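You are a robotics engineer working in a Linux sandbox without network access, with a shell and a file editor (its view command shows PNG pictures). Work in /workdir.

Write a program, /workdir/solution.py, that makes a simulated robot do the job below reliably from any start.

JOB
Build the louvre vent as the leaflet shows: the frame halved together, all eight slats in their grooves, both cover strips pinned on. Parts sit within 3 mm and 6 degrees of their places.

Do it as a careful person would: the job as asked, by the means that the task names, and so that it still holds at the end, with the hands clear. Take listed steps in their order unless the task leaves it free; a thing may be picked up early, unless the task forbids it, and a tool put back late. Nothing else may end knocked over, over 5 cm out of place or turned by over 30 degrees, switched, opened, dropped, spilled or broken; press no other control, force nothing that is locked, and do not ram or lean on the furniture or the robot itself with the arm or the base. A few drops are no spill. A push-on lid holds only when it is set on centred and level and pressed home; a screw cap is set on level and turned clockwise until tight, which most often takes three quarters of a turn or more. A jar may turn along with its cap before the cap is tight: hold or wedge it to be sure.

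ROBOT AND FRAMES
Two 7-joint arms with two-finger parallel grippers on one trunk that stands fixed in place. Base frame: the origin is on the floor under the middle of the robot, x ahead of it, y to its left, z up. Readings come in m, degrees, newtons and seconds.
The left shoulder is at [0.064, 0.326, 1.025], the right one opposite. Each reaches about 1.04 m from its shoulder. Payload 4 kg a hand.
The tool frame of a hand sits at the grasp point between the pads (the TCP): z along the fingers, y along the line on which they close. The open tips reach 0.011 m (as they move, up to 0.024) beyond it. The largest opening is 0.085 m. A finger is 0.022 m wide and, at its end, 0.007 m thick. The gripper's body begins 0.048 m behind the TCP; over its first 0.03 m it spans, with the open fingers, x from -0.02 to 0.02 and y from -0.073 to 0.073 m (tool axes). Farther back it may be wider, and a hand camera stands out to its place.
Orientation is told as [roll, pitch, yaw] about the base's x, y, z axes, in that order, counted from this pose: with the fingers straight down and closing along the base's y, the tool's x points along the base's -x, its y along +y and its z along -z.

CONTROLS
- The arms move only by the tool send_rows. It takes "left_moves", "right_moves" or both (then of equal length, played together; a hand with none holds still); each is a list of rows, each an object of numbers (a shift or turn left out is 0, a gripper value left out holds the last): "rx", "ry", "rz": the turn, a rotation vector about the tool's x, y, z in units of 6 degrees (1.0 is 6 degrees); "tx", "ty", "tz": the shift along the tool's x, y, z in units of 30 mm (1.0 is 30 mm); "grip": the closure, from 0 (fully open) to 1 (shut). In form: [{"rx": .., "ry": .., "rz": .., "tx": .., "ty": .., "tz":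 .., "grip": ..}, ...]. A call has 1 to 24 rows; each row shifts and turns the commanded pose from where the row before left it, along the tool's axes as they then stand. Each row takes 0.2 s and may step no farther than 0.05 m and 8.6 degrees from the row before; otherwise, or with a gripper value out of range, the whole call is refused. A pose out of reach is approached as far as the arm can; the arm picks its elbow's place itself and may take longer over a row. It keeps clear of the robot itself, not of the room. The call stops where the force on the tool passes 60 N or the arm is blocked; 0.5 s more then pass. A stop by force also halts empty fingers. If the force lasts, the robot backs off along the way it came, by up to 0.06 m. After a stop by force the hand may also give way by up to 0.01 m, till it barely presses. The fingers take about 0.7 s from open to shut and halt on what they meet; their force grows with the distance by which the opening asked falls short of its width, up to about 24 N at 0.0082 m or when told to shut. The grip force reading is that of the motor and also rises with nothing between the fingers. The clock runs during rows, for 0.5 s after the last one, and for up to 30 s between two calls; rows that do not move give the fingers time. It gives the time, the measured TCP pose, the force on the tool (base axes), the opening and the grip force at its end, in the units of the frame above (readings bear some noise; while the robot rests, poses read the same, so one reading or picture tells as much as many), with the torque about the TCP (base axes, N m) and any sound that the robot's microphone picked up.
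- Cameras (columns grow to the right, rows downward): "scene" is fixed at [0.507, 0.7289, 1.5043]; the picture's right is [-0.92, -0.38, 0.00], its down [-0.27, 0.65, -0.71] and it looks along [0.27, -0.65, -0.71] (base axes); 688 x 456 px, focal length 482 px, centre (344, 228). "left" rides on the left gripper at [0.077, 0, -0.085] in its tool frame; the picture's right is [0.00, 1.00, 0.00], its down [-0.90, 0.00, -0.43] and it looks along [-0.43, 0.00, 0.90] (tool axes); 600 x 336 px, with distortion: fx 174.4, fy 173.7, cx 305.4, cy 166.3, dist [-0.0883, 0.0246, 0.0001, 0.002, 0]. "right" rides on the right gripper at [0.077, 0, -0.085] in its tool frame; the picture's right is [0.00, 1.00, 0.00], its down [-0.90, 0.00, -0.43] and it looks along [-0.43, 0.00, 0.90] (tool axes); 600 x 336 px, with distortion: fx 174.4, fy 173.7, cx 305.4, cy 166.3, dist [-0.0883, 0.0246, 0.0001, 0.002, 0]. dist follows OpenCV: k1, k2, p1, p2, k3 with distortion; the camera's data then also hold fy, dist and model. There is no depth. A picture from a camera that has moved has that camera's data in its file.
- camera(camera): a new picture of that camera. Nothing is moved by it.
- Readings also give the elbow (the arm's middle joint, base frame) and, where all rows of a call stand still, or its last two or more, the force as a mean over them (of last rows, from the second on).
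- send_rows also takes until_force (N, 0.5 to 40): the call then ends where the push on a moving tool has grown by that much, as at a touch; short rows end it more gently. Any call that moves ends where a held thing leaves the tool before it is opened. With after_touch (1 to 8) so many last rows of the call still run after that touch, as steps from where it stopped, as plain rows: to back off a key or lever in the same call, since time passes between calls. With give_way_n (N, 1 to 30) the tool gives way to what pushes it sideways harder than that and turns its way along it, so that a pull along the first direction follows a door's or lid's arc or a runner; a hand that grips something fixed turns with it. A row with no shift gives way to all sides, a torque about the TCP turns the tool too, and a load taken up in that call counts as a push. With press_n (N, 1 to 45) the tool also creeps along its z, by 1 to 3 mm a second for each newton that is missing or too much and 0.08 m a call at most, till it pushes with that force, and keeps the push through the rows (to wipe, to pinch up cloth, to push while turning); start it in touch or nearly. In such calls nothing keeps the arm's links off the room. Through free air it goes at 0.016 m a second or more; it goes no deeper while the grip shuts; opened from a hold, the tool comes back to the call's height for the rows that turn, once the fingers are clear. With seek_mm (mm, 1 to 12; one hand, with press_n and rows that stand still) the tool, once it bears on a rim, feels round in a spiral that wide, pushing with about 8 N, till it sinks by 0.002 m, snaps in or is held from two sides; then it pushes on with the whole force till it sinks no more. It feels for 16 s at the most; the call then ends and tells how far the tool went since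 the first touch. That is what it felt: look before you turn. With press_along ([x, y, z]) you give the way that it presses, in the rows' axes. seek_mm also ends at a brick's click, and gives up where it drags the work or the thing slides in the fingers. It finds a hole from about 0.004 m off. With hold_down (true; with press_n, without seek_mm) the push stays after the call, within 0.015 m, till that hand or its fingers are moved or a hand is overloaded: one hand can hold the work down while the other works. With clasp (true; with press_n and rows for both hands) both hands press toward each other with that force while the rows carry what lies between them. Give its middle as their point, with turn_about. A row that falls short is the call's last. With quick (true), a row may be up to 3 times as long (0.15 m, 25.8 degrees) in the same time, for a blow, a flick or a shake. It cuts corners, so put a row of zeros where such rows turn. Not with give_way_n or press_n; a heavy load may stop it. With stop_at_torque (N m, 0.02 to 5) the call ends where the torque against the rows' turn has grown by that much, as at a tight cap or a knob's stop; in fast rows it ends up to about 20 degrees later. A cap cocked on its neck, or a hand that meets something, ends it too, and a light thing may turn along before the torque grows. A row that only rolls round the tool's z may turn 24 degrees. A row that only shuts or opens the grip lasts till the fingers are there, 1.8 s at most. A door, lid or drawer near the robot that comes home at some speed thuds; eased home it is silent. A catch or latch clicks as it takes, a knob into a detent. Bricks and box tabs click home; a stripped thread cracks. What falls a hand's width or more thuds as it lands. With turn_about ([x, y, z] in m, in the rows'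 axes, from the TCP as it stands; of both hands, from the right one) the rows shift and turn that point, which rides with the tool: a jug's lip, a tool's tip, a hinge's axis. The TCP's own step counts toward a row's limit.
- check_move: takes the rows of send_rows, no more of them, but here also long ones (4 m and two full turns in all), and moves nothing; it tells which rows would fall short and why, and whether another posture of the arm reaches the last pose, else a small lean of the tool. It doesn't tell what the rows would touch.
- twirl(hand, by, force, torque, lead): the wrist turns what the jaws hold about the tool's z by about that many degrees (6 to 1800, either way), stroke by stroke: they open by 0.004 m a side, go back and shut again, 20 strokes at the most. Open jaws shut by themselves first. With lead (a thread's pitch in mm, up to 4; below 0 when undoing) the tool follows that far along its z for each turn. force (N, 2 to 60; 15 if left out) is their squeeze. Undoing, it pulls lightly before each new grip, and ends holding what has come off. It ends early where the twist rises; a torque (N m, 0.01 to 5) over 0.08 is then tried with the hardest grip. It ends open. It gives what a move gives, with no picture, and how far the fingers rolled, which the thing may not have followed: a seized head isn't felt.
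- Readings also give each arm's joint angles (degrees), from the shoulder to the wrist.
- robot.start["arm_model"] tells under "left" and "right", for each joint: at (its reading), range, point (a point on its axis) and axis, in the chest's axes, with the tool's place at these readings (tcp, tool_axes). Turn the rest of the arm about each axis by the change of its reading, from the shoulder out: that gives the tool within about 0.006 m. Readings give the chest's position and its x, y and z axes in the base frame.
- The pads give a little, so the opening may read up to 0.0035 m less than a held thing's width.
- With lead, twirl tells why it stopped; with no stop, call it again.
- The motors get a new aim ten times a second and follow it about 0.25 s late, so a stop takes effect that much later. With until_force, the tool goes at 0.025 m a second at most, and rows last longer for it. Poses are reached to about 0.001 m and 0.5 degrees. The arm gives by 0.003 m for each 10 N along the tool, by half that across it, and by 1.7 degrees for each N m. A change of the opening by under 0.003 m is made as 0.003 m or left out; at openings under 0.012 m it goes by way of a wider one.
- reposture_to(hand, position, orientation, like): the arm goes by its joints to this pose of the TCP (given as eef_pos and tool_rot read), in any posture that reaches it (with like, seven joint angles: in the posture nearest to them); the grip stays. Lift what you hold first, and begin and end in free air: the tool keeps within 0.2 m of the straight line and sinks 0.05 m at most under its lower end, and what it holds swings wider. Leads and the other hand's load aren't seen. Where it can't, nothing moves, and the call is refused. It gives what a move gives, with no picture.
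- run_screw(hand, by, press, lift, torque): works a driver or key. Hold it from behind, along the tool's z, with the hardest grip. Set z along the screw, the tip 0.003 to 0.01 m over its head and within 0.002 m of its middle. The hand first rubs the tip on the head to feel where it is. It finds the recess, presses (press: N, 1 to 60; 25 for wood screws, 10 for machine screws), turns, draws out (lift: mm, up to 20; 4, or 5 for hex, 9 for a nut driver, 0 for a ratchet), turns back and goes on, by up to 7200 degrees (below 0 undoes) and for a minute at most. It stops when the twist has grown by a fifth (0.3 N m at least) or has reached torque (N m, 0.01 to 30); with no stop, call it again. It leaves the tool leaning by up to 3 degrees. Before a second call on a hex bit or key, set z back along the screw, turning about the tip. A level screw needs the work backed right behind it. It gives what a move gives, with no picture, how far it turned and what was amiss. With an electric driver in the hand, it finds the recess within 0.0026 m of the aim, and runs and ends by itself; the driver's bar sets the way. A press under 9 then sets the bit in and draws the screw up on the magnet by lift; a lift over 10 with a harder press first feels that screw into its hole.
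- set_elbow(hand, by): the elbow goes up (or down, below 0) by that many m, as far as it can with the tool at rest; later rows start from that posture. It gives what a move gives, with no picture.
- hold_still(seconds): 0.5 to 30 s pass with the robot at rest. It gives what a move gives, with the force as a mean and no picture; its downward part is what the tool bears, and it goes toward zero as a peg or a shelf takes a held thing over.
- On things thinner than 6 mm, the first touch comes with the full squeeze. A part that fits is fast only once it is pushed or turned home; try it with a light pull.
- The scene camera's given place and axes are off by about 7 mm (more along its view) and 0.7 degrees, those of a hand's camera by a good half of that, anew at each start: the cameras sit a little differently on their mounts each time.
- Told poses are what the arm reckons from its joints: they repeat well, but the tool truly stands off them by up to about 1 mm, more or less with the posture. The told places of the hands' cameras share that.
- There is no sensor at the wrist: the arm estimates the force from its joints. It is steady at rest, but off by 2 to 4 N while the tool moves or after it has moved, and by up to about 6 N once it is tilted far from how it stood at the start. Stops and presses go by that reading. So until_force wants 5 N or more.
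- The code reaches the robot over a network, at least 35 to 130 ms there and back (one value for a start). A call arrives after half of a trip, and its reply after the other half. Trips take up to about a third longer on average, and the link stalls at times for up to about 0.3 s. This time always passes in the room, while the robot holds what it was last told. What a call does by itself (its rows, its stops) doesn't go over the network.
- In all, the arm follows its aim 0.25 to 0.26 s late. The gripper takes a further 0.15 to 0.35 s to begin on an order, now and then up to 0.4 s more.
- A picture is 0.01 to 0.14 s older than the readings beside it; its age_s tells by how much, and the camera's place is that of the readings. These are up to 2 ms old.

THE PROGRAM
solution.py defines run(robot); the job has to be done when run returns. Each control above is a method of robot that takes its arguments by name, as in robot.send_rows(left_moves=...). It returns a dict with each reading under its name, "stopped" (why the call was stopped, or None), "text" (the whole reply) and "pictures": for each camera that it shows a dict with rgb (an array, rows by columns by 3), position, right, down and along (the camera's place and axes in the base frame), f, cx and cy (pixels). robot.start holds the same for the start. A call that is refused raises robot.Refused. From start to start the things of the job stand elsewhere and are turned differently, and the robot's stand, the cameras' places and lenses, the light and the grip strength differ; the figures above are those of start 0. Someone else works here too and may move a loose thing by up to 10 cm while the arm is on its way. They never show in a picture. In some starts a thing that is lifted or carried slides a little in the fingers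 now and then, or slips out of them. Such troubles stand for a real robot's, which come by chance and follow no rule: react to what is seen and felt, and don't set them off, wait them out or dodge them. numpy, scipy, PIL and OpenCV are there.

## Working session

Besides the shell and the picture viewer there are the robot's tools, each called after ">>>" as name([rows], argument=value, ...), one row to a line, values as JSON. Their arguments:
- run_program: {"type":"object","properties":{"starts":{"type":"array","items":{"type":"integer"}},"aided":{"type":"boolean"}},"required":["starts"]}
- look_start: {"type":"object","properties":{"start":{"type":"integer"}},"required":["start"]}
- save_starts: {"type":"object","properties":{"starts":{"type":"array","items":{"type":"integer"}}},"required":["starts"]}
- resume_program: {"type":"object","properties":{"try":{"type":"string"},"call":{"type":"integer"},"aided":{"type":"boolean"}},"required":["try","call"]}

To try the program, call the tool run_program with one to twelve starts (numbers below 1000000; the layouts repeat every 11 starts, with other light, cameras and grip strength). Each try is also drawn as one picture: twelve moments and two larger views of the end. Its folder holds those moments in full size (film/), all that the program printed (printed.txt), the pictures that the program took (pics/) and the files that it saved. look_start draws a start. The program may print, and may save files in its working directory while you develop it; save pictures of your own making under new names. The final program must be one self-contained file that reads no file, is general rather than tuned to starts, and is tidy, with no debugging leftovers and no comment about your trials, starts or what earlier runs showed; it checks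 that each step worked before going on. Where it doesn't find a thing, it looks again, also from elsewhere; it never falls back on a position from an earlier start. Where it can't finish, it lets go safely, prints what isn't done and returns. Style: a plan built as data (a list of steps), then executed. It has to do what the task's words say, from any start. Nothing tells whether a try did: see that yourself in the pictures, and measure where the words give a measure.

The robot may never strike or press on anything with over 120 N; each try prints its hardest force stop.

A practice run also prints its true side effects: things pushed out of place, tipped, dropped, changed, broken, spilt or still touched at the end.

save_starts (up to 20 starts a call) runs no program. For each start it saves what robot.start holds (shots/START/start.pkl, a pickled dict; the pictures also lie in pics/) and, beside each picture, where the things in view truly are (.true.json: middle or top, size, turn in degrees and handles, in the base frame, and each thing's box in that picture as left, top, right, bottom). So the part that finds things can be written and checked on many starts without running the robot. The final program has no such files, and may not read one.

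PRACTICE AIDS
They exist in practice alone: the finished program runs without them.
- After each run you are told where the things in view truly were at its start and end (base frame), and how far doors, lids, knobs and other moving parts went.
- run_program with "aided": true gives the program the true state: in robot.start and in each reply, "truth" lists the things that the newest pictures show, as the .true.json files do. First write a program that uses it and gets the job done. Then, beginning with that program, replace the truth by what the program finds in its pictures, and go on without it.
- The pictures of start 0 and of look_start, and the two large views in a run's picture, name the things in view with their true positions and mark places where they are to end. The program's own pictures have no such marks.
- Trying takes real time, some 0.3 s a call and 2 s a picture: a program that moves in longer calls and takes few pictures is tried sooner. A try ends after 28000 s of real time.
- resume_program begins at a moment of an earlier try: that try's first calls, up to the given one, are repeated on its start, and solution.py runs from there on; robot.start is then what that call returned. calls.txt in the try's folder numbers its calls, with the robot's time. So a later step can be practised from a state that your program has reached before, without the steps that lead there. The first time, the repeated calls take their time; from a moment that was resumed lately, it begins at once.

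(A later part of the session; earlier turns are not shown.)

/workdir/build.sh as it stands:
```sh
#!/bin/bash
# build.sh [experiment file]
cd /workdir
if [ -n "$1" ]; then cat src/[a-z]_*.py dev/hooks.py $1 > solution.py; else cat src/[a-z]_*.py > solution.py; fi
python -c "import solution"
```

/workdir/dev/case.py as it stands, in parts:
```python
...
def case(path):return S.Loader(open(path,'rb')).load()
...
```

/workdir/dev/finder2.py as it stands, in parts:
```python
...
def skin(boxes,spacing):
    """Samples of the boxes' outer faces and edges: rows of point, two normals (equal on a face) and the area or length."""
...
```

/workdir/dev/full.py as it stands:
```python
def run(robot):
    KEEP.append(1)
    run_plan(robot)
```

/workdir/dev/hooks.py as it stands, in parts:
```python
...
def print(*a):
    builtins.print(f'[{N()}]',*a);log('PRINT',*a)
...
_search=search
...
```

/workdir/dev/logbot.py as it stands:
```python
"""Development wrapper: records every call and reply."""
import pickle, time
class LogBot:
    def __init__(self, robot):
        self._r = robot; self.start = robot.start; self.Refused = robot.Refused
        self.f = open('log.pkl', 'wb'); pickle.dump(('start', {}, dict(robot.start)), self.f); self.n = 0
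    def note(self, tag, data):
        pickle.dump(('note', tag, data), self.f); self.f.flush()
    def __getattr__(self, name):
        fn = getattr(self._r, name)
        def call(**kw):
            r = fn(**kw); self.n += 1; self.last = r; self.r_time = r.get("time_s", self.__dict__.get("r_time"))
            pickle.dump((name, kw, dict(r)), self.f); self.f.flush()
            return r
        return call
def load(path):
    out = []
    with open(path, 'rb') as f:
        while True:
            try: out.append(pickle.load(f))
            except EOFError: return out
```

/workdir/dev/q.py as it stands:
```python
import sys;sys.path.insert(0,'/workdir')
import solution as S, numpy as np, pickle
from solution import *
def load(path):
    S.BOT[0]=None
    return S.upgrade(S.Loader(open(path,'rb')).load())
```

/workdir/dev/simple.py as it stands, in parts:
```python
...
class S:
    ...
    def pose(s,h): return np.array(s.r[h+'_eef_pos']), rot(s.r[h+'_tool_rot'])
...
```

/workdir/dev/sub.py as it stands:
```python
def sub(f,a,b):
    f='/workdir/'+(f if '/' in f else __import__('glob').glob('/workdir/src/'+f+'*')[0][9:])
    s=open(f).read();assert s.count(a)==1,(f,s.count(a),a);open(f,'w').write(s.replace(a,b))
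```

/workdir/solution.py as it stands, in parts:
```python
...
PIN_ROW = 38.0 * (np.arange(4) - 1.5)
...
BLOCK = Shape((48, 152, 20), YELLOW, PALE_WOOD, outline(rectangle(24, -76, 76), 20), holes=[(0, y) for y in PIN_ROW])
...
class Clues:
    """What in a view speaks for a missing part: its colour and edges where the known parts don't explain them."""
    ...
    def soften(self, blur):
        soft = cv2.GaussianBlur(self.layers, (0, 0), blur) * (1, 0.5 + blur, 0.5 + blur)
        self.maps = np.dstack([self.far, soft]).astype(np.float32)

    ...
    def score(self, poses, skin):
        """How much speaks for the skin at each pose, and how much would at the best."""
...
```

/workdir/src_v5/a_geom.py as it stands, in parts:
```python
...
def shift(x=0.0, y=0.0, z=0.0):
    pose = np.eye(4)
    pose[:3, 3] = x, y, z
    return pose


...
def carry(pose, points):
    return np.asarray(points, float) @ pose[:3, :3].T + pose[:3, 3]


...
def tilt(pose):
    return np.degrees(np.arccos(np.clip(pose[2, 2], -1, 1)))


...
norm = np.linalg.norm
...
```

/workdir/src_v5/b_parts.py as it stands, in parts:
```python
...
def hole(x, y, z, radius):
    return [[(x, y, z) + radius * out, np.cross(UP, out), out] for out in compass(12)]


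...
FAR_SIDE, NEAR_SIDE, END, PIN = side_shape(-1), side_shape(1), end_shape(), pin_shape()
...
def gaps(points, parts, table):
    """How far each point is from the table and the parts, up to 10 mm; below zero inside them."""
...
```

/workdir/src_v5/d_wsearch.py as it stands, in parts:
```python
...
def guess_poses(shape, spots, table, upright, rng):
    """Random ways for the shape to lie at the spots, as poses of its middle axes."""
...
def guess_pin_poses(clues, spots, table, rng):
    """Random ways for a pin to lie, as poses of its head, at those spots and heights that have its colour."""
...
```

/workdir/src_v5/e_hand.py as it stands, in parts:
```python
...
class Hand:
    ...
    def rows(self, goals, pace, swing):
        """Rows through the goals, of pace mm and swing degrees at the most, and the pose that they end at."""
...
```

View /workdir/v/a.png

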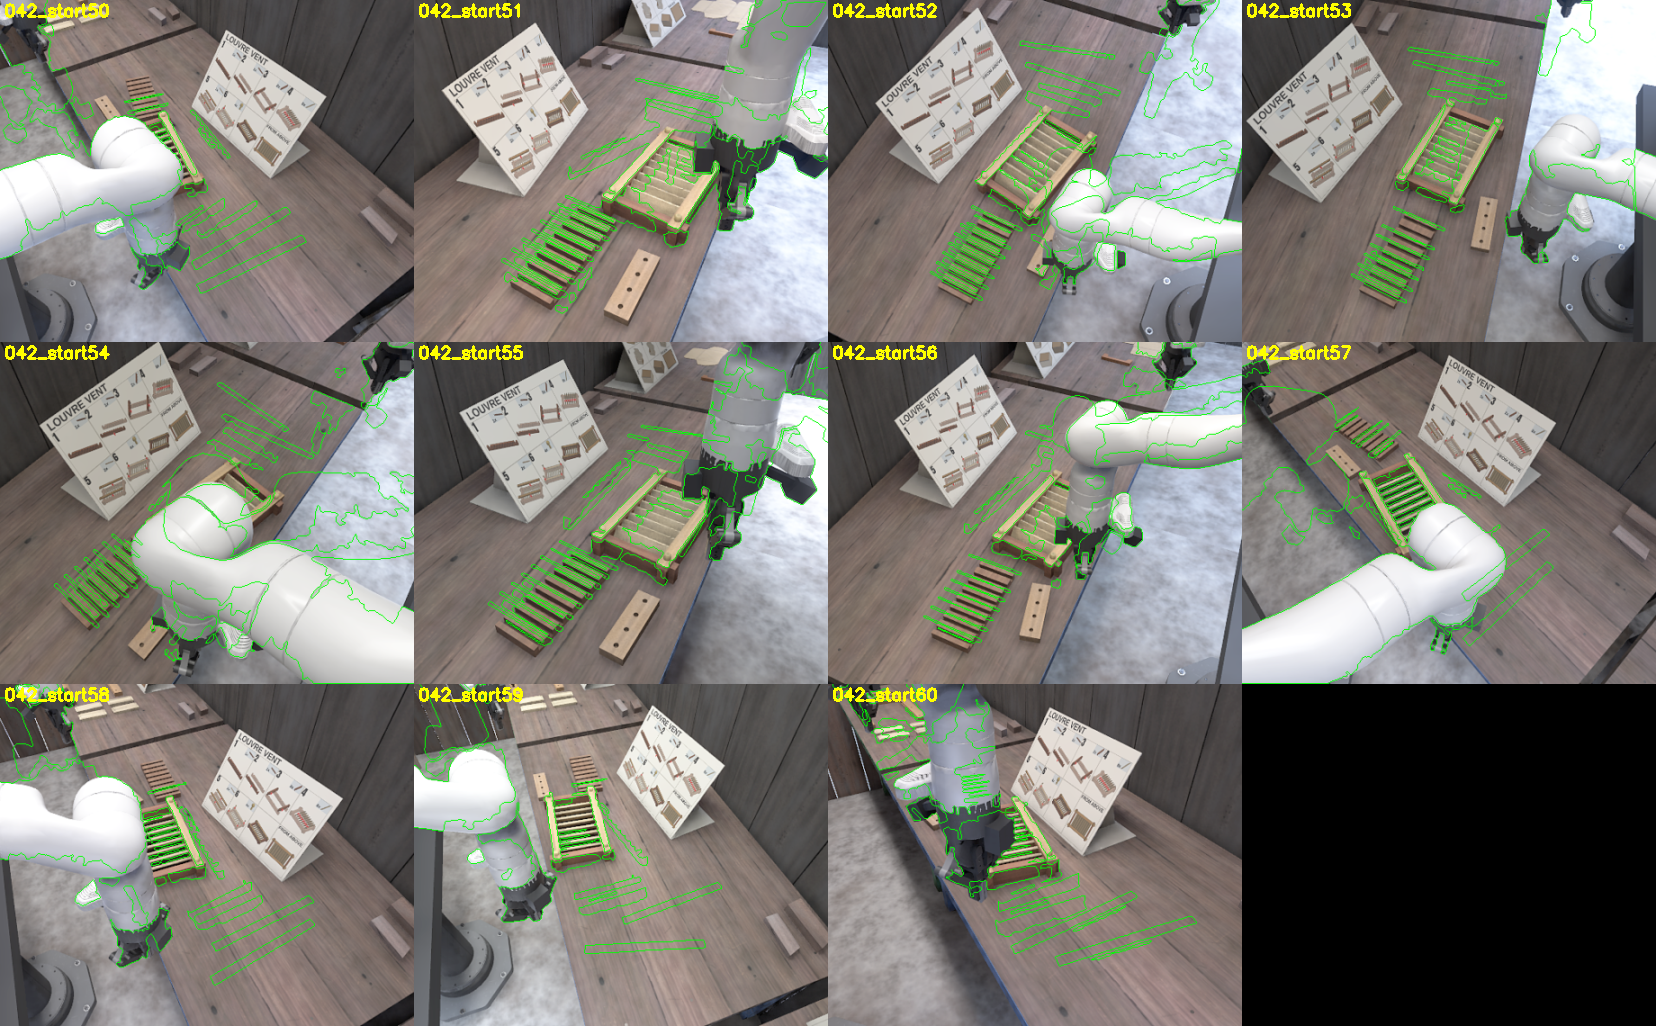

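```bash
cd /workdir && cat src/d_wsearch.py; cat dev/case.py; ls runs/042_start57/case* runs/042_start57/search* | tr '\n' ' '
```

```text
# ---------------------------------------------------------------- finding a part however it lies

def cast(view, parts, table):
    """For each pixel: how far its ray runs, where it ends, and on which face (three to a part, -1 for the table)."""
    lens, (rows, columns) = view.lens, view.free.shape
    pixels = np.dstack(np.meshgrid(np.arange(columns), np.arange(rows))).reshape(-1, 1, 2).astype(np.float32)
    matrix = np.array([[lens['f'], 0, lens['cx']], [0, lens['fy'], lens['cy']], [0, 0, 1]])
    camera = inv(view.warp) @ view.camera
    rays = np.c_[cv2.undistortPoints(pixels, matrix, np.array(lens['dist']))[:, 0], np.ones(len(pixels))] @ camera[:3, :3].T
    rays /= norm(rays, axis=1, keepdims=True)
    far, face = (table - camera[2, 3]) / np.minimum(rays[:, 2], -1e-3), np.full(len(rays), -1)
    for index, part in enumerate(parts):
        start, way = carry(inv(part.pose), camera[:3, 3])[:, None], (rays @ part.pose[:3, :3] + 1e-9).T.copy()
        for low, high in part.shape.boxes:
            a, b = (low[:, None] - start) / way, (high[:, None] - start) / way
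            enter = np.minimum(a, b)
            depth = enter.max(0)
            hit = (depth > 0) & (depth < np.maximum(a, b).min(0)) & (depth < far - 1e-3)
            far[hit], face[hit] = depth[hit], 3 * index + enter[:, hit].argmax(0)
    ends = camera[:3, 3] + far[:, None] * rays
    return far.reshape(rows, columns), ends.reshape(rows, columns, 3), face.reshape(rows, columns)


class Clues:
    """What in a view speaks for a missing part: its colour and edges where the known parts don't explain them."""

    def __init__(self, view, shape, known, table):
        self.view, known = view, known + view.held
        far, ends, face = cast(view, known, table)
        printed = np.array([part.shape is LEAFLET for part in known] + [False])[face // 3]
        self.far = np.where((view.free > 0) & ~printed, far, 0)
        logs = np.log(cv2.GaussianBlur(view.image, (0, 0), 0.7) + 4)
        bare = (view.free > 0) & (face < 0) & (abs(ends[..., :2] - (740, 0)) < (200, 520)).all(2)
        logs -= np.median(logs[bare], 0) if bare.any() else np.median(logs, (0, 1))
        tint = logs[..., :2] - logs[..., 1:]
        expected = np.array([part.shape.tint for part in known] + [(0, 0)])[face // 3]
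        dx, dy = (cv2.Sobel(np.dstack([logs[..., 1], 2.5 * tint]), -1, k, 1 - k) / 8 for k in (1, 0))
        grain = np.dstack([(dx * dx - dy * dy).sum(2), (2 * dx * dy).sum(2)])  # edges by twice their direction
        power = norm(grain, axis=2)
        grain *= (power / (cv2.dilate(power, np.ones((3, 3))) + 0.03 ** 2) ** 2)[..., None]
        colour = np.tanh((np.square(tint - expected).sum(2) - np.square(tint - shape.tint).sum(2)) / 0.012)
        if shape is PIN:  # it is bright, unlike the yellow shade between slats, and too slim to have plain faces
            colour = np.maximum(np.minimum(colour, 3 * logs[..., 1] + 1), -0.3)
        else:
            colour -= 0.6 * norm(grain, axis=2)
        explained = cv2.morphologyEx((face + 1).astype(np.uint8), cv2.MORPH_GRADIENT, np.ones((3, 3))) > 0
        self.layers = np.dstack([colour, grain * np.where(explained, 0.3, 1)[..., None]])
        self.maps = None

    def soften(self, blur):
        soft = cv2.GaussianBlur(self.layers, (0, 0), blur) * (1, 0.5 + blur, 0.5 + blur)
        self.maps = np.dstack([self.far, soft]).astype(np.float32)

    def colour_at(self, points):
        points = carry(inv(self.view.camera) @ self.view.warp, points)
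        far, colour = sample(self.maps[..., :2], self.view.project(points).reshape(1000, -1, 2)).reshape(-1, 2).T
        return colour * (norm(points, axis=1) < far + 8)

    def score(self, poses, skin):
        """How much speaks for the skin at each pose, and how much would at the best."""
        into, skin = (inv(self.view.camera) @ self.view.warp @ poses).astype(np.float32), skin.astype(np.float32)
        turned = lambda vectors: vectors @ into[:, :3, :3].transpose(0, 2, 1)
        points = turned(skin[:, :3]) + into[:, None, :3, 3]
        distance, pixels = norm(points, axis=2), self.view.project(points)
        a, b = (-(turned(skin[:, k:k + 3]) * points).sum(2) / distance for k in (3, 6))
        far, colour, cosine, sine = np.moveaxis(sample(self.maps, pixels), 2, 0)
        tangent = np.cross(skin[:, 3:6], skin[:, 6:9])
        edge = tangent.any(1)
        rounded = edge & (norm(tangent, axis=1) < 0.9)  # such edges show only as outlines
        weight = np.where(rounded, a * b < 0, np.maximum(a, b) > 0) * (distance < far + 4) * skin[:, 9]
        dx, dy = np.moveaxis(self.view.project(points[:, edge] + turned(tangent[edge])) - pixels[:, edge], 2, 0)
        weight[:, ~edge] *= 0.12 * a[:, ~edge]
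        weight[:, edge] *= np.hypot(dx, dy) / norm(tangent[edge], axis=1)
        colour[:, edge] = ((dy * dy - dx * dx) * cosine[:, edge] - 2 * dx * dy * sine[:, edge]) / (dx * dx + dy * dy + 1e-9) - 0.2
        return (weight * colour).sum(1), weight.sum(1)


def laden_shape(base, riders):
    """What a part and those that ride on it show from above."""
    members = [base] * (base.shape is not FRAME) + riders
    skin = np.vstack([moved_skin(part.pose, part.shape.skin) for part in members])
    skin = skin[(np.maximum(skin[:, 5], skin[:, 8]) > 0.7) & (gaps(skin[:, :3] + 3 * UP, members, 0) > 0)]
    tint = np.mean(list({part.shape.tint for part in members}), 0)
    return Shape(base.shape.size, None, tint, skin=moved_skin(inv(base.pose), skin))


def guess_poses(shape, spots, table, upright, rng):
    """Random ways for the shape to lie at the spots, as poses of its middle axes."""
    count = len(spots)
    plain = rng.random((3, count)) < [[0.5], [0.8], [0.4]]
    angles = np.c_[np.where(plain[0], 90 * rng.integers(4, size=count), rng.uniform(0, 360, count)),
                   rng.normal(0, np.where(plain[1], 6, 15)), rng.uniform(0, 360, count)]
    poses = np.tile(np.eye(4), (count, 1, 1))
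    poses[:, :3, :3] = Rotation.from_euler('xyz', angles * ((0, 0, 1) if upright else 1), degrees=True).as_matrix()
    poses[:, :2, 3] = spots
    half = abs(shape.size @ shape.axes[:3, :3]) / 2
    poses[:, 2, 3] = table + abs(poses[:, 2, :3]) @ half + np.where(plain[2] | upright, 0, rng.uniform(0, 56, count))
    return poses


def guess_pin_poses(clues, spots, table, rng):
    """Random ways for a pin to lie, as poses of its head, at those spots and heights that have its colour."""
    heads = np.c_[spots.repeat(4, 0), table + rng.uniform(6, 85, 4 * len(spots))]
    likely = heads[np.argsort(-sum(clue.colour_at(heads) for clue in clues))[:1500]]
    poses = np.tile(np.eye(4), (60000, 1, 1))
    poses[:, :3, :3] = Rotation.from_quat(rng.normal(size=(len(poses), 4))).as_matrix()
    poses[:, :3, 3] = rng.normal(rng.choice(likely, len(poses)), 1.5)
    return poses


def search(views, shape, known, table, spots, rng, upright=False):
    """The likeliest pose of a shape about the spots, and the share of what could speak for it that does."""
    clues = [Clues(view, shape, known, table) for view in views]
    pivot = shift(z=13 * (shape is PIN)) @ shape.axes
    skin = moved_skin(inv(pivot), shape.skin)
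    some = lambda count: skin[rng.permutation(len(skin))[:count]]

    def rate(poses, rows, solid=False):
        batches = np.array_split(poses, len(poses) // 2000 + 1)
        scores = np.concatenate([sum(clue.score(batch, rows)[0] for clue in clues) for batch in batches])
        if solid:
            points = rows[:, :3] @ poses[:, :3, :3].transpose(0, 2, 1) + poses[:, None, :3, 3]
            sunk = np.maximum(-0.7 - gaps(points.reshape(-1, 3), known, table), 0).reshape(len(poses), -1)
            scores -= 0.05 * len(clues) * np.minimum(sunk, 5) @ rows[:, 9]
        return scores

    stride = np.array([8, 4, 0, 0, 0, 2] if upright else [4, 4, 4, 0, 12, 12] if shape is PIN else [8, 4, 4, 12, 3, 3])
    for clue in clues:
        clue.soften(4)
    poses = guess_pin_poses(clues, spots, table, rng) if shape is PIN else guess_poses(shape, spots, table, upright, rng)
    poses = poses[np.argsort(-rate(poses, some(40)))[:4000]]
    for blur, keep, tries, step in ((4, 120, 12, 1), (2, 30, 25, 0.5), (1, 6, 60, 0.25), (0.6, 2, 120, 0.1)):
        for clue in clues:
            clue.soften(blur)
        rows, kept = some(round(250 / blur)), []
        for pose in poses[np.argsort(-rate(poses, rows, blur < 4))]:
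            if len(kept) < keep and all(abs(pose - other)[:3].dot([20, 20, 20, 1]).max() > 8 * step for other in kept):
                kept.append(pose)
        poses = np.array(kept)
        for _ in range(8):
            size = len(poses), tries, 6
            steps = step * stride * rng.normal(size=size) * rng.choice([0, 0.4, 1.2], size) * (np.arange(tries) > 0)[:, None]
            changes = np.tile(np.eye(4), (len(poses) * tries, 1, 1))
            changes[:, :3, 3] = steps.reshape(-1, 6)[:, :3]
            changes[:, :3, :3] = Rotation.from_rotvec(steps.reshape(-1, 6)[:, 3:], degrees=True).as_matrix()
            trials = np.repeat(poses, tries, 0) @ changes
            scores = rate(trials, rows, blur < 4).reshape(size[:2])
            poses = trials.reshape(-1, tries, 4, 4)[np.arange(len(poses)), scores.argmax(1)]
    best = poses[[scores.max(1).argmax()]]
    found, possible = np.sum([clue.score(best, skin) for clue in clues], 0)[:, 0]
    return best[0] @ inv(pivot), found / (possible + 0.2 * shape.size.sum() * len(clues))
import sys,time,glob;sys.path.insert(0,'/workdir/dev')
from q import *
S.QUIET[0]=True
def case(path):return S.Loader(open(path,'rb')).load()
def crops(views,point,shape=None,pose=None,r=45,k=3,n=10):
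    ims=[]
    for v in views[-n:]:
        u=v.project(carry(inv(v.camera)@v.warp,[point]))[0].round().astype(int)
        im=S.bright(v,1);cut=lambda im:cv2.resize(cv2.getRectSubPix(im,(2*r,2*r),tuple(u.astype(float))),None,fx=k,fy=k,interpolation=cv2.INTER_CUBIC)
        a=cut(im);b=a.copy()
        if pose is not None:
            rows=shape.skin;rows=rows[np.cross(rows[:,3:6],rows[:,6:9]).any(1)]
            for w in v.project(carry(inv(v.camera)@v.warp@pose,rows[:,:3])):cv2.circle(b,tuple(((w-u+r)*k).astype(int)),1,(255,0,0),-1)
        ims.append(np.vstack([a[::-1,::-1],b[::-1,::-1]]))
    return np.hstack(ims)
def redo(path,seed=0):
    views,shape,known,table,m,s,n,up,T=case(path);rng=np.random.default_rng(seed)
    for p in known+[q for v in views for q in v.held]:p.shape=p.shape
    t=time.time();pose,share=S._search(views,shape,known,table,rng.normal(m,s,(n,2)),rng,up)
    print(path[-28:],'share %.2f'%share,(pose@shape.axes)[:3,3],'tilt %.0f'%tilt(pose),'%.0fs'%(time.time()-t),S.true_error(shape,pose,T)[:90])
    return views,shape,known,pose
if __name__=='__main__':
    out=[]
    for p in sys.argv[1:]:
        views,shape,known,pose=redo(p);out.append(crops(views,(pose@shape.axes)[:3,3],shape,pose,*((45,3) if shape is PIN else (135,1)),n=5))
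    cv2.imwrite('/workdir/v/a.png',np.vstack(out))
runs/042_start57/case0127_80000.pkl runs/042_start57/case0366_80000.pkl runs/042_start57/case0446_80000.pkl runs/042_start57/case0470_80000.pkl runs/042_start57/case0495_80000.pkl runs/042_start57/case0520_80000.pkl runs/042_start57/case0544_80000.pkl runs/042_start57/case0568_80000.pkl runs/042_start57/case0592_80000.pkl runs/042_start57/case0602_30000.pkl runs/042_start57/case0627_80000.pkl runs/042_start57/search0127_718.jpg runs/042_start57/search0366_157.jpg runs/042_start57/search0446_337.jpg runs/042_start57/search0470_373.jpg runs/042_start57/search0495_416.jpg runs/042_start57/search0520_456.jpg runs/042_start57/search0544_490.jpg runs/042_start57/search0568_526.jpg runs/042_start57/search0592_563.jpg runs/042_start57/search0602_586.jpg runs/042_start57/search0627_625.jpg 
```

```bash
cd /workdir && python dev/case.py runs/042_start57/case0446_80000.pkl runs/042_start57/case0520_80000.pkl; ls runs/*/case*.pkl | wc -l; ls dev
```

```text
[0] 2_start57/case0446_80000.pkl share 0.40 [613.53 271.77 769.76] tilt 1 6s TRUE [-37.2  -1.6  -1.1] BIG at [0.613, 0.309, 0.769] yaw -89.0 tilt 0
[0] 2_start57/case0520_80000.pkl share 0.33 [611.56 270.85 789.41] tilt 164 7s TRUE [ 34.1 -15.1  21.9] BIG at [0.613, 0.309, 0.769] yaw -89.0 tilt 0
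250
__pycache__
armerr.py
barpinch.py
calls.py
case.py
data.py
dragtest.py
eases.py
ends.py
exp1.py
exp2.py
exp3.py
exp4.py
exp5.py
exp6.py
exp7.py
exp8.py
exp9.py
exp_survey.py
fallback_032.py
finder.py
finder2.py
full.py
held.py
hooks.py
hooks_v1.py
kin.py
lay.py
leaf.py
lib.py
logbot.py
m1.py
m2.pkl
m2.py
meas.py
moved.py
pinch.py
q.py
rack.py
ray.py
replay.py
res.py
simple.py
sites.py
stress.py
sub.py
surv.pkl
t1.py
t10.py
t11.py
t12.py
t13.py
t2.py
t3.py
t4.py
t5.py
t6.py
t7.py
t8.py
t9.py
tallies.py
track.py
x.py
x2.py
```

View /workdir/v/a.png

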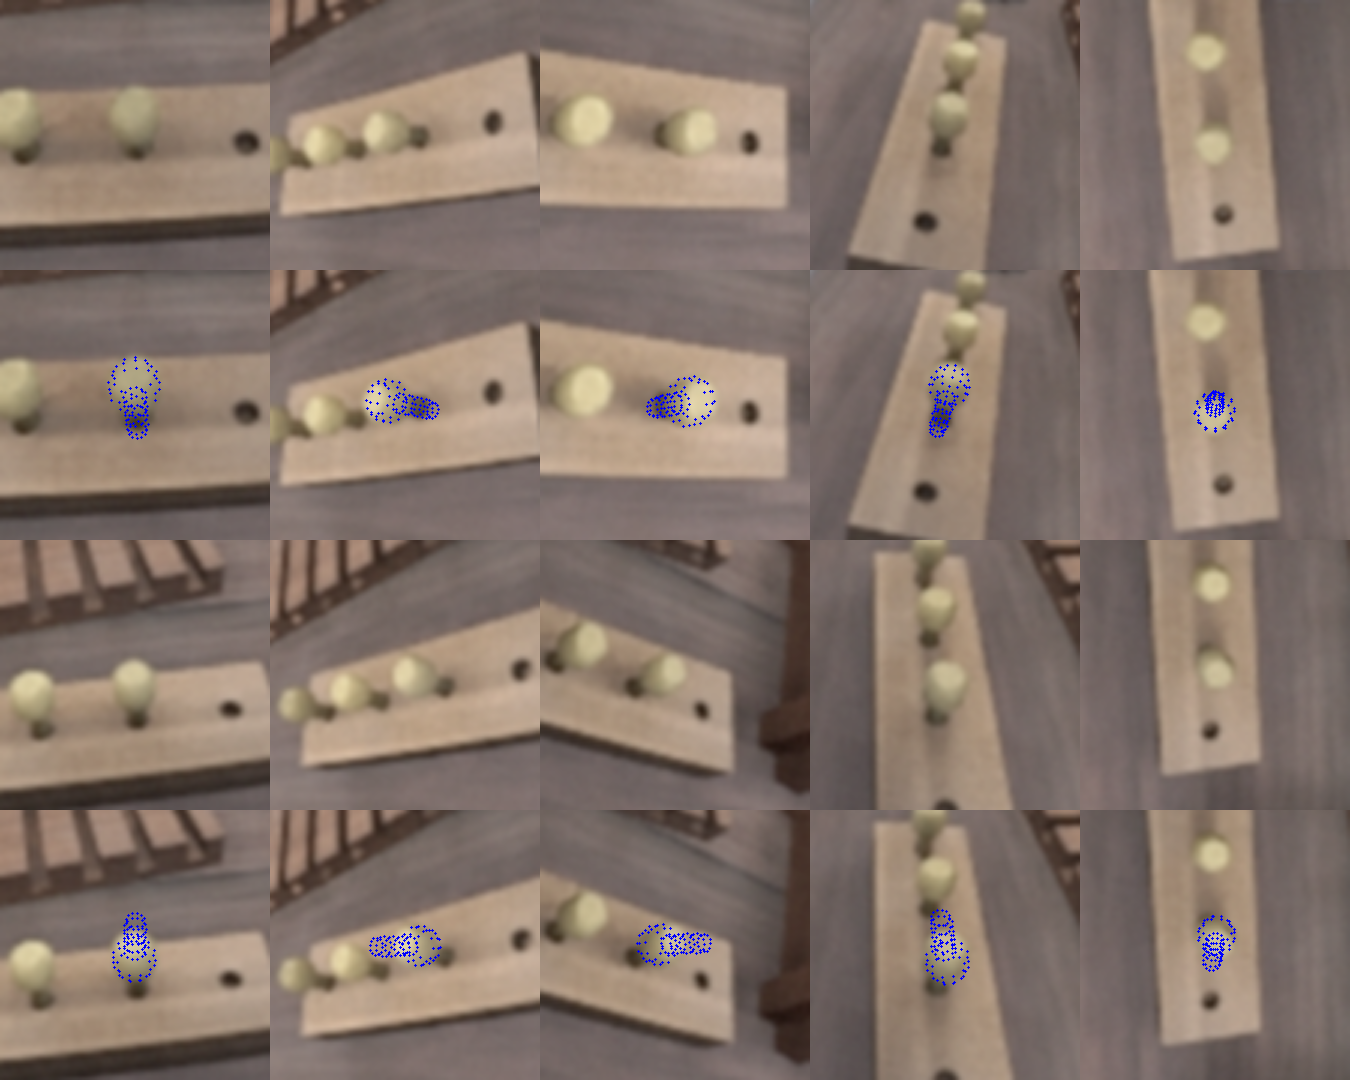

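```bash
cd /workdir && cat > dev/pincases.py <<'E'
import sys,glob,pickle,os;sys.path.insert(0,'/workdir/dev')
os.environ['OMP_NUM_THREADS']='1';os.environ['OPENBLAS_NUM_THREADS']='1'
from case import *
from multiprocessing import Pool
def one(a):
    p,seed=a
    try:views,shape,known,table,m,s,n,up,T=case(p)
    except Exception as e:return None
    if shape is not PIN or n==250000:return None
    rng=np.random.default_rng(seed);pose,share=S._search(views,shape,known,table,rng.normal(m,s,(n,2)),rng,up)
    c=(pose@shape.axes)[:3,3];E=[norm(np.array(t['centre'])*1000-c) for t in T if 'pin' in t['name'] and 'block' not in t['name']]
    return p[14:],seed,pose,share,min(E,default=99),gaps(carry(pose,shape.skin[:,:3]),known,table).min()
if __name__=='__main__':
    cv2.setNumThreads(1)
    with Pool(os.cpu_count()) as P:R=[r for r in P.map(one,[(p,s) for p in sorted(glob.glob('/workdir/runs/*/case*.pkl')) for s in(1,2)],1) if r]
    pickle.dump(R,open(sys.argv[1],'wb'));print(len(R))
E
nproc; time python dev/pincases.py /tmp/pc_old.pkl
python - <<'E'
import sys;sys.path.insert(0,'dev')
from sub import sub
sub('d_w','''def guess_pin_poses(clues, spots, table, rng):
    """Random ways for a pin to lie, as poses of its head, at those spots and heights that have its colour."""
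''','''def guess_pin_poses(clues, spots, known, table, rng):
    """Poses of a pin's head: at random where the spots have its colour, and upright in every hole."""
''')
sub('d_w','''    poses[:, :3, 3] = rng.normal(rng.choice(likely, len(poses)), 1.5)
    return poses
''','''    poses[:, :3, 3] = rng.normal(rng.choice(likely, len(poses)), 1.5)
    standing = [part.pose @ shift(*centre, part.shape.size[2] + z)
                for part in known for centre in part.shape.holes for z in range(6, 31, 2)]
    return np.array([*poses, *standing])
''')
sub('d_w','''            sunk = np.maximum(-0.7 - gaps(points.reshape(-1, 3), known, table), 0).reshape(len(poses), -1)
            scores -= 0.05 * len(clues) * np.minimum(sunk, 5) @ rows[:, 9]
''','''            gap = gaps(points.reshape(-1, 3), known, table).reshape(len(poses), -1)
            scores -= 0.05 * len(clues) * np.clip(-0.7 - gap, 0, 5) @ rows[:, 9]
            if shape is PIN:  # its shank shows little, so it matters that it rests on something
                scores -= 0.05 * abs(scores) * np.maximum(gap.min(1) - 2, 0)
''')
sub('d_w','''    poses = guess_pin_poses(clues, spots, table, rng) if shape is PIN else guess_poses(shape, spots, table, upright, rng)
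''','''    poses = (guess_pin_poses(clues, spots, known, table, rng) if shape is PIN
             else guess_poses(shape, spots, table, upright, rng))
''')
E
./build.sh dev/full.py; time python dev/pincases.py /tmp/pc_new.pkl
```

```text
2
[0] 154
Still running in the background as job /tmp/bash_jobs.1000/206d9ac029da (pid 12085).
real	8m25.589s
user	16m16.738s
sys	0m8.241s
```

```bash
cd /workdir && cat /tmp/bash_jobs.1000/206d9ac029da/stderr | tail -5; python - <<'E'
import sys,pickle;sys.path.insert(0,'/workdir/dev')
from q import *
import builtins;print=builtins.print
A,B=[pickle.load(open(f'/tmp/pc_{k}.pkl','rb')) for k in('old','new')]
for a,b in zip(A,B):
    ca,cb=[(r[2]@PIN.axes)[:3,3] for r in(a,b)]
    if (norm(ca-cb)>3 and max(a[3],b[3])>.2) or (b[5]>3 and b[3]>.2):print(a[0],a[1],'old %.2f t%3.0f e%4.1f gap%4.1f'%(a[3],tilt(a[2]),a[4],a[5]),'| new %.2f t%3.0f e%4.1f gap%4.1f'%(b[3],tilt(b[2]),b[4],b[5]),ca.round(),cb.round())
print(sum(r[4]<3 for r in A),sum(r[4]<3 for r in B))
E
```

```text
sys	0m8.241s

real	8m24.588s
user	16m30.140s
sys	0m6.346s
034_start36/case0442_80000.pkl 1 old 0.33 t161 e41.7 gap10.0 | new 0.37 t  2 e38.3 gap 0.3 [629. 313. 790.] [632. 312. 769.]
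034_start38/case0746_30000.pkl 2 old 0.41 t156 e19.4 gap 9.4 | new 0.42 t 13 e 2.5 gap-0.1 [561. 306. 788.] [566. 306. 771.]
041_start44/case0872_80000.pkl 2 old 0.39 t158 e21.4 gap10.0 | new 0.43 t  3 e 0.7 gap 0.1 [602. 395. 790.] [606. 397. 769.]
042_start57/case0446_80000.pkl 1 old 0.36 t171 e43.3 gap10.0 | new 0.41 t  1 e37.6 gap 0.4 [612. 271. 790.] [613. 271. 770.]
042_start57/case0470_80000.pkl 1 old 0.32 t164 e42.1 gap10.0 | new 0.34 t  2 e37.9 gap-0.2 [612. 272. 790.] [614. 271. 770.]
042_start57/case0470_80000.pkl 2 old 0.32 t160 e42.1 gap10.0 | new 0.34 t  2 e37.8 gap-0.1 [611. 273. 790.] [614. 271. 770.]
042_start57/case0495_80000.pkl 1 old 0.34 t161 e42.8 gap 9.5 | new 0.35 t  1 e37.4 gap-0.1 [611. 271. 789.] [614. 272. 770.]
042_start57/case0495_80000.pkl 2 old 0.34 t162 e42.6 gap 9.3 | new 0.26 t 47 e30.4 gap-0.7 [612. 271. 789.] [616. 279. 774.]
042_start57/case0520_80000.pkl 1 old 0.33 t164 e43.2 gap 9.9 | new 0.35 t  1 e37.7 gap 0.4 [612. 271. 789.] [614. 271. 770.]
042_start57/case0520_80000.pkl 2 old 0.33 t163 e43.1 gap 9.9 | new 0.26 t 44 e30.6 gap-0.7 [612. 271. 789.] [615. 279. 774.]
042_start57/case0544_80000.pkl 1 old 0.33 t162 e42.0 gap 9.6 | new 0.30 t 45 e30.4 gap-0.7 [611. 272. 789.] [615. 279. 774.]
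042_start57/case0544_80000.pkl 2 old 0.33 t165 e42.6 gap10.0 | new 0.30 t 49 e30.2 gap 0.3 [612. 272. 789.] [615. 279. 775.]
042_start57/case0592_80000.pkl 1 old 0.32 t161 e42.3 gap10.0 | new 0.33 t  1 e37.3 gap-0.0 [611. 272. 789.] [614. 272. 770.]
042_start57/case0592_80000.pkl 2 old 0.32 t161 e42.4 gap10.0 | new 0.29 t 46 e30.7 gap-0.5 [611. 272. 789.] [616. 279. 774.]
042_start57/case0602_30000.pkl 1 old 0.28 t 46 e30.3 gap-0.7 | new 0.30 t 46 e32.4 gap-0.4 [615. 279. 774.] [618. 278. 774.]
042_start57/case0602_30000.pkl 2 old 0.33 t163 e42.4 gap 9.9 | new 0.28 t 45 e30.5 gap-0.6 [611. 272. 789.] [615. 279. 774.]
042_start57/case0627_80000.pkl 1 old 0.34 t161 e41.6 gap 9.9 | new 0.37 t  1 e37.7 gap 0.1 [611. 273. 789.] [614. 271. 770.]
37 40
```

```bash
cd /workdir && python - <<'E'
import sys;sys.path.insert(0,'dev')
from sub import sub
sub('d_w','''def guess_pin_poses(clues, spots, known, table, rng):
    """Poses of a pin's head: at random where the spots have its colour, and upright in every hole."""
''','''def guess_pin_poses(clues, spots, table, rng):
    """Random ways for a pin to lie, as poses of its head, at those spots and heights that have its colour."""
''')
sub('d_w','''    standing = [part.pose @ shift(*centre, part.shape.size[2] + z)
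                for part in known for centre in part.shape.holes for z in range(6, 31, 2)]
    return np.array([*poses, *standing])
''','''    return poses
''')
sub('d_w','''    poses = (guess_pin_poses(clues, spots, known, table, rng) if shape is PIN
             else guess_poses(shape, spots, table, upright, rng))
''','''    poses = guess_pin_poses(clues, spots, table, rng) if shape is PIN else guess_poses(shape, spots, table, upright, rng)
    in_holes = [part.pose @ shift(*centre, part.shape.size[2] + z)
                for part in known for centre in part.shape.holes for z in range(6, 31) if shape is PIN]
''')
sub('d_w','''        rows, kept = some(round(250 / blur)), []
''','''        poses, rows, kept = np.array([*poses, *in_holes]), some(round(250 / blur)), []
''')
E
./build.sh dev/full.py; (time python dev/pincases.py /tmp/pc_new.pkl) 2>&1 | tail -4; cat > dev/pccmp.py <<'E'
import sys,pickle;sys.path.insert(0,'/workdir/dev')
from q import *
import builtins;print=builtins.print
A,B=[pickle.load(open(f'/tmp/pc_{k}.pkl','rb')) for k in('old','new')]
for a,b in zip(A,B):
    ca,cb=[(r[2]@PIN.axes)[:3,3] for r in(a,b)]
    if (norm(ca-cb)>3 and max(a[3],b[3])>.2) or (b[5]>3 and b[3]>.2):print(a[0],a[1],'old %.2f t%3.0f e%4.1f gap%4.1f'%(a[3],tilt(a[2]),a[4],a[5]),'| new %.2f t%3.0f e%4.1f gap%4.1f'%(b[3],tilt(b[2]),b[4],b[5]),ca.round(),cb.round())
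print(sum(r[4]<3 for r in A),sum(r[4]<3 for r in B))
E
python dev/pccmp.py
```

```text
real	8m25.097s
user	16m31.350s
sys	0m6.800s
034_start36/case0442_80000.pkl 1 old 0.33 t161 e41.7 gap10.0 | new 0.37 t  2 e38.3 gap 0.3 [629. 313. 790.] [632. 312. 769.]
034_start38/case0746_30000.pkl 2 old 0.41 t156 e19.4 gap 9.4 | new 0.42 t 13 e 2.5 gap-0.1 [561. 306. 788.] [566. 306. 771.]
041_start44/case0872_80000.pkl 2 old 0.39 t158 e21.4 gap10.0 | new 0.43 t  3 e 0.7 gap 0.1 [602. 395. 790.] [606. 397. 769.]
042_start57/case0446_80000.pkl 1 old 0.36 t171 e43.3 gap10.0 | new 0.41 t  1 e37.6 gap 0.4 [612. 271. 790.] [613. 271. 770.]
042_start57/case0470_80000.pkl 1 old 0.32 t164 e42.1 gap10.0 | new 0.34 t  2 e37.9 gap-0.2 [612. 272. 790.] [614. 271. 770.]
042_start57/case0470_80000.pkl 2 old 0.32 t160 e42.1 gap10.0 | new 0.34 t  2 e37.8 gap-0.1 [611. 273. 790.] [614. 271. 770.]
042_start57/case0495_80000.pkl 1 old 0.34 t161 e42.8 gap 9.5 | new 0.35 t  1 e37.4 gap-0.1 [611. 271. 789.] [614. 272. 770.]
042_start57/case0495_80000.pkl 2 old 0.34 t162 e42.6 gap 9.3 | new 0.26 t 47 e30.4 gap-0.7 [612. 271. 789.] [616. 279. 774.]
042_start57/case0520_80000.pkl 1 old 0.33 t164 e43.2 gap 9.9 | new 0.35 t  1 e37.7 gap 0.4 [612. 271. 789.] [614. 271. 770.]
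042_start57/case0520_80000.pkl 2 old 0.33 t163 e43.1 gap 9.9 | new 0.26 t 44 e30.6 gap-0.7 [612. 271. 789.] [615. 279. 774.]
042_start57/case0544_80000.pkl 1 old 0.33 t162 e42.0 gap 9.6 | new 0.30 t 45 e30.4 gap-0.7 [611. 272. 789.] [615. 279. 774.]
042_start57/case0544_80000.pkl 2 old 0.33 t165 e42.6 gap10.0 | new 0.30 t 49 e30.2 gap 0.3 [612. 272. 789.] [615. 279. 775.]
042_start57/case0592_80000.pkl 1 old 0.32 t161 e42.3 gap10.0 | new 0.33 t  1 e37.3 gap-0.0 [611. 272. 789.] [614. 272. 770.]
042_start57/case0592_80000.pkl 2 old 0.32 t161 e42.4 gap10.0 | new 0.29 t 46 e30.7 gap-0.5 [611. 272. 789.] [616. 279. 774.]
042_start57/case0602_30000.pkl 1 old 0.28 t 46 e30.3 gap-0.7 | new 0.30 t 46 e32.4 gap-0.4 [615. 279. 774.] [618. 278. 774.]
042_start57/case0602_30000.pkl 2 old 0.33 t163 e42.4 gap 9.9 | new 0.28 t 45 e30.5 gap-0.6 [611. 272. 789.] [615. 279. 774.]
042_start57/case0627_80000.pkl 1 old 0.34 t161 e41.6 gap 9.9 | new 0.37 t  1 e37.7 gap 0.1 [611. 273. 789.] [614. 271. 770.]
37 40
```

```bash
cd /workdir && grep -n "in_holes" solution.py && python - <<'E'
import sys,pickle;sys.path.insert(0,'/workdir/dev')
from case import *
import builtins;print=builtins.print
B=pickle.load(open('/tmp/pc_new.pkl','rb'))
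for name in ('042_start57/case0544_80000.pkl','042_start57/case0602_30000.pkl','042_start57/case0520_80000.pkl'):
    views,shape,known,table,m,s,n,up,T=case('/workdir/runs/'+name)
    clues=[Clues(v,shape,known,table) for v in views]
    for c in clues:c.soften(.6)
    blk=next(p for p in known if p.shape is BLOCK);print([p.name for p in known if p.shape is PIN])
    for tag,pose in [('found',[r[2] for r in B if r[0]==name][-1])]+[(f'hole{y}',blk.pose@shift(0,y,10)) for y in PIN_ROW]:
        f,p=np.sum([c.score(pose[None],shape.skin) for c in clues],0)[:,0]
        g=gaps(carry(pose,shape.skin[:,:3]),known,table)
        print(name[-22:],tag,'found %.0f of %.0f'%(f,p),'sunk %.0f'%(0.05*len(clues)*np.clip(-.7-g,0,5)@shape.skin[:,9]),'gap %.1f'%g.min())
E
```

```text
671:    in_holes = [part.pose @ shift(*centre, part.shape.size[2] + z)
677:        poses, rows, kept = np.array([*poses, *in_holes]), some(round(250 / blur)), []
1324:    def pin_holes(self, pin):
1380:        choice = by_head and self.best_pinch(part, by_head, self.pin_holes(part), 0.5)
1781:        route = abs(hand.width - HEAD) < 4 and self.choose_route(hand, pin, inv(hand.grip), hand.width, self.pin_holes(pin))
1807:        head, yaw = pin.pose @ shift(z=38), heading(self.pin_holes(pin)[0])
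['pin 1', 'pin 3', 'pin 4']
t57/case0544_80000.pkl found found 287 of 875 sunk 0 gap 0.3
t57/case0544_80000.pkl hole-57.0 found -226 of 828 sunk 0 gap 0.7
t57/case0544_80000.pkl hole-19.0 found 325 of 822 sunk 0 gap 0.7
t57/case0544_80000.pkl hole19.0 found -18 of 685 sunk 87 gap -1.4
t57/case0544_80000.pkl hole57.0 found -11 of 615 sunk 87 gap -1.4
['pin 1', 'pin 3', 'pin 4']
t57/case0602_30000.pkl found found 274 of 896 sunk 0 gap -0.6
t57/case0602_30000.pkl hole-57.0 found -224 of 818 sunk 0 gap 0.7
t57/case0602_30000.pkl hole-19.0 found 315 of 816 sunk 0 gap 0.7
t57/case0602_30000.pkl hole19.0 found -19 of 672 sunk 87 gap -1.4
t57/case0602_30000.pkl hole57.0 found -16 of 641 sunk 87 gap -1.4
['pin 1', 'pin 3', 'pin 4']
t57/case0520_80000.pkl found found 256 of 914 sunk 0 gap -0.7
t57/case0520_80000.pkl hole-57.0 found -223 of 813 sunk 0 gap 0.7
t57/case0520_80000.pkl hole-19.0 found 302 of 812 sunk 0 gap 0.7
t57/case0520_80000.pkl hole19.0 found -20 of 702 sunk 87 gap -1.4
t57/case0520_80000.pkl hole57.0 found -12 of 605 sunk 87 gap -1.4
```

```bash
cd /workdir && python - <<'E'
import sys;sys.path.insert(0,'dev')
from sub import sub
sub('d_w','''    in_holes = [part.pose @ shift(*centre, part.shape.size[2] + z)
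                for part in known for centre in part.shape.holes for z in range(6, 31) if shape is PIN]
''','''    in_holes = [part.pose @ shift(*centre, part.shape.size[2] - depth) @ pivot
                for part in known for centre in part.shape.holes for depth in range(2, 27) if shape is PIN]
''')
E
./build.sh dev/full.py; (time python dev/pincases.py /tmp/pc_new.pkl) 2>&1 | tail -4; python dev/pccmp.py
```

```text
Still running in the background as job /tmp/bash_jobs.1000/44ce3009e89c (pid 12450).
```

```bash
cd /workdir && cat /tmp/bash_jobs.1000/44ce3009e89c/stdout; echo; ./lg 042_start50 400 470 fits | grep -v "FEEL\|CAN_FOLLOW" | cut -c1-170 | tail -42
```

```text
real	10m43.922s
user	19m36.038s
sys	0m8.620s
034_start36/case0442_80000.pkl 1 old 0.33 t161 e41.7 gap10.0 | new 0.38 t  2 e38.5 gap-0.3 [629. 313. 790.] [632. 312. 769.]
034_start38/case0746_30000.pkl 2 old 0.41 t156 e19.4 gap 9.4 | new 0.42 t 13 e 2.5 gap-0.1 [561. 306. 788.] [566. 306. 771.]
038_start40/case0543_80000.pkl 2 old 0.45 t 40 e476.9 gap-0.7 | new 0.52 t  6 e477.7 gap 0.5 [ 723. -103.  807.] [ 717. -105.  804.]
041_start44/case0872_80000.pkl 2 old 0.39 t158 e21.4 gap10.0 | new 0.40 t  3 e 2.8 gap-0.4 [602. 395. 790.] [606. 397. 772.]
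042_start57/case0446_80000.pkl 1 old 0.36 t171 e43.3 gap10.0 | new 0.41 t  1 e37.5 gap 0.3 [612. 271. 790.] [614. 271. 770.]
042_start57/case0470_80000.pkl 1 old 0.32 t164 e42.1 gap10.0 | new 0.34 t  1 e37.7 gap 0.3 [612. 272. 790.] [614. 271. 770.]
042_start57/case0470_80000.pkl 2 old 0.32 t160 e42.1 gap10.0 | new 0.34 t  1 e37.7 gap 0.5 [611. 273. 790.] [614. 271. 770.]
042_start57/case0495_80000.pkl 1 old 0.34 t161 e42.8 gap 9.5 | new 0.35 t  1 e37.3 gap-0.1 [611. 271. 789.] [614. 272. 770.]
042_start57/case0495_80000.pkl 2 old 0.34 t162 e42.6 gap 9.3 | new 0.35 t  1 e37.5 gap 0.2 [612. 271. 789.] [614. 272. 770.]
042_start57/case0520_80000.pkl 1 old 0.33 t164 e43.2 gap 9.9 | new 0.34 t  3 e37.6 gap 0.3 [612. 271. 789.] [614. 271. 770.]
042_start57/case0520_80000.pkl 2 old 0.33 t163 e43.1 gap 9.9 | new 0.35 t  1 e37.5 gap 0.3 [612. 271. 789.] [614. 272. 770.]
042_start57/case0544_80000.pkl 1 old 0.33 t162 e42.0 gap 9.6 | new 0.37 t  1 e37.4 gap 0.5 [611. 272. 789.] [614. 272. 770.]
042_start57/case0544_80000.pkl 2 old 0.33 t165 e42.6 gap10.0 | new 0.37 t  1 e37.3 gap 0.6 [612. 272. 789.] [614. 272. 770.]
042_start57/case0592_80000.pkl 1 old 0.32 t161 e42.3 gap10.0 | new 0.33 t  1 e37.6 gap 0.5 [611. 272. 789.] [614. 271. 770.]
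042_start57/case0592_80000.pkl 2 old 0.32 t161 e42.4 gap10.0 | new 0.33 t  0 e37.6 gap 0.6 [611. 272. 789.] [614. 271. 770.]
042_start57/case0602_30000.pkl 1 old 0.28 t 46 e30.3 gap-0.7 | new 0.36 t  1 e37.4 gap 0.3 [615. 279. 774.] [614. 272. 770.]
042_start57/case0602_30000.pkl 2 old 0.33 t163 e42.4 gap 9.9 | new 0.36 t  0 e37.6 gap 0.5 [611. 272. 789.] [614. 271. 770.]
042_start57/case0627_80000.pkl 1 old 0.34 t161 e41.6 gap 9.9 | new 0.36 t  1 e37.3 gap 0.0 [611. 273. 789.] [614. 272. 770.]
37 40

[400] PRESS -0.3 7s
[400] ==== pin 3
[400] ---- begin pin 4
[402] fit left 1 warp [-0.   -0.   -0.01  0.01  0.    0.  ] ((6, 4, 2.5, 2),)
[402]        pin block  [-0.64 -0.15  0.    0.    0.    0.1 ] [[47, 47], [16, 16]]  
[406] CHOOSE_ROUTE [array([606., 174., 777.])]
[407] PRINT pin 4: the pin 4 slipped out of the fingers
[417] fit left 5 warp [ 0.06 -0.23 -0.04  0.06  0.03 -0.02] ()
[417] SEARCH 5 80000 share 0.40 [621.98 380.86 770.86] tilt 3 5s TRUE [ 0.2  0.8 -1.9]
[417] STANDS_READY False
[417] ---- begin pin 4
[418] CHOOSE_ROUTE [array([605., 173., 777.])]
[418] CHOOSE_PINCH ('left', 5.6, 16.0, 30, array([  0.  ,   0.  ,  48.26,   0.  ,   0.  , 180.  ]), array([ 0.  ,  0.  , 48.26,  0.  ,  0.  ,  0.  ])) 5s
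[432] CHOOSE_ROUTE [array([605., 173., 777.])]
[435] fit left 1 warp [ 0.08  0.1   0.01 -0.01 -0.01 -0.02] ((6, 4, 2.5, 2),)
[435]        far side  [ 0.08  0.16  0.   -0.   -0.   -0.  ] [[0, 0], [0, 0]] missed TRUE [1.1 0.2 0.8]
[435]        near side  [ 0.08  0.17  0.   -0.   -0.   -0.  ] [[0, 0], [0, 0]] missed TRUE [ 0.9 -0.5  0.8]
[435]        end 1  [ 0.09  0.18 -0.   -0.    0.   -0.01] [[4, 4], [5, 5]] missed TRUE [ 0.9 -0.3  0.8]
[435]        end 2  [ 0.07  0.16  0.   -0.    0.   -0.  ] [[30, 30], [0, 0]]  TRUE [ 0.8 -0.4  0.8]
[435]        cover strip 1  [-0.34  0.15  0.   -0.   -0.   -0.14] [[59, 59], [0, 0]]  TRUE [1.4 0.1 0.8]
[435]        cover strip 2  [ 0.4   0.33 -0.   -0.    0.    0.12] [[87, 90], [7, 7]]  TRUE [ 1.  -0.6  0.8]
[435]        pin 4 HELD [-0.01  0.05 -0.   -0.    0.   -0.  ] [[0, 0], [5, 5]] missed TRUE [ 1.3 -0.8 -1.1]
[450] SINK [0. 0.] 12s
[457] PRESS 0.3 9s
[457] ==== pin 4
[457] ---- begin last check
[462] fit right 2 warp [-0.04  0.15 -0.27 -0.06 -0.01  0.01] ((6, 4, 2.5, 2),)
[462]        far side  [ 0.14  0.47 -0.   -0.    0.    0.14] [[0, 0], [0, 0]] missed TRUE [ 0.9 -0.3  0.8]
[462]        near side  [ 0.14  0.08  0.   -0.    0.    0.14] [[0, 0], [0, 0]] missed TRUE [ 0.7 -0.6  0.8]
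[462]        end 1  [ 0.12  0.62 -0.   -0.    0.    0.17] [[49, 50], [6, 10]]  TRUE [ 0.8 -0.9  0.8]
[462]        end 2  [ 0.21  0.06  0.   -0.    0.    0.24] [[39, 39], [10, 10]]  TRUE [ 0.6 -0.4  0.8]
[462]        cover strip 1  [ 0.43  0.69 -0.   -0.    0.    0.23] [[136, 136], [10, 10]]  TRUE [ 1.  -0.6  0.8]
[462]        cover strip 2  [-0.19 -0.23  0.   -0.    0.    0.03] [[138, 138], [10, 10]]  TRUE [ 1.2 -0.4  0.8]
[462] SIDE_ERRORS [ 0.61 -1.15]
[462] ==== last check
[462] ---- begin withdrawing
[464] ==== withdrawing
[464] PRINT The louvre vent is built.
[469] PRINT VERDICT 2.3 1.2 1.9 2.4 1.8 1.6 2.2 2.0 1.7 1.4 2.3 2.0 1.9 3.1 1.5 2.1 ? ?
```

```bash
cd /workdir && ls runs/042_start50 | grep -v "^fit\|^state\|^case\|^search"; ls runs/042_start50/film; ls runs/032_start22; ls runs/032_start22/pics | tail -4
```

```text
calls.txt
dev.txt
film
film.png
log.pkl
pics
printed.txt
solution.py
00_0s.png
01_27s.png
02_62s.png
03_98s.png
04_130s.png
05_163s.png
06_206s.png
07_259s.png
08_326s.png
09_449s.png
10_560s.png
11_680s.png
calls.txt
film
film.png
pics
printed.txt
solution.py
719_right.json
719_right.png
721_right.json
721_right.png
```

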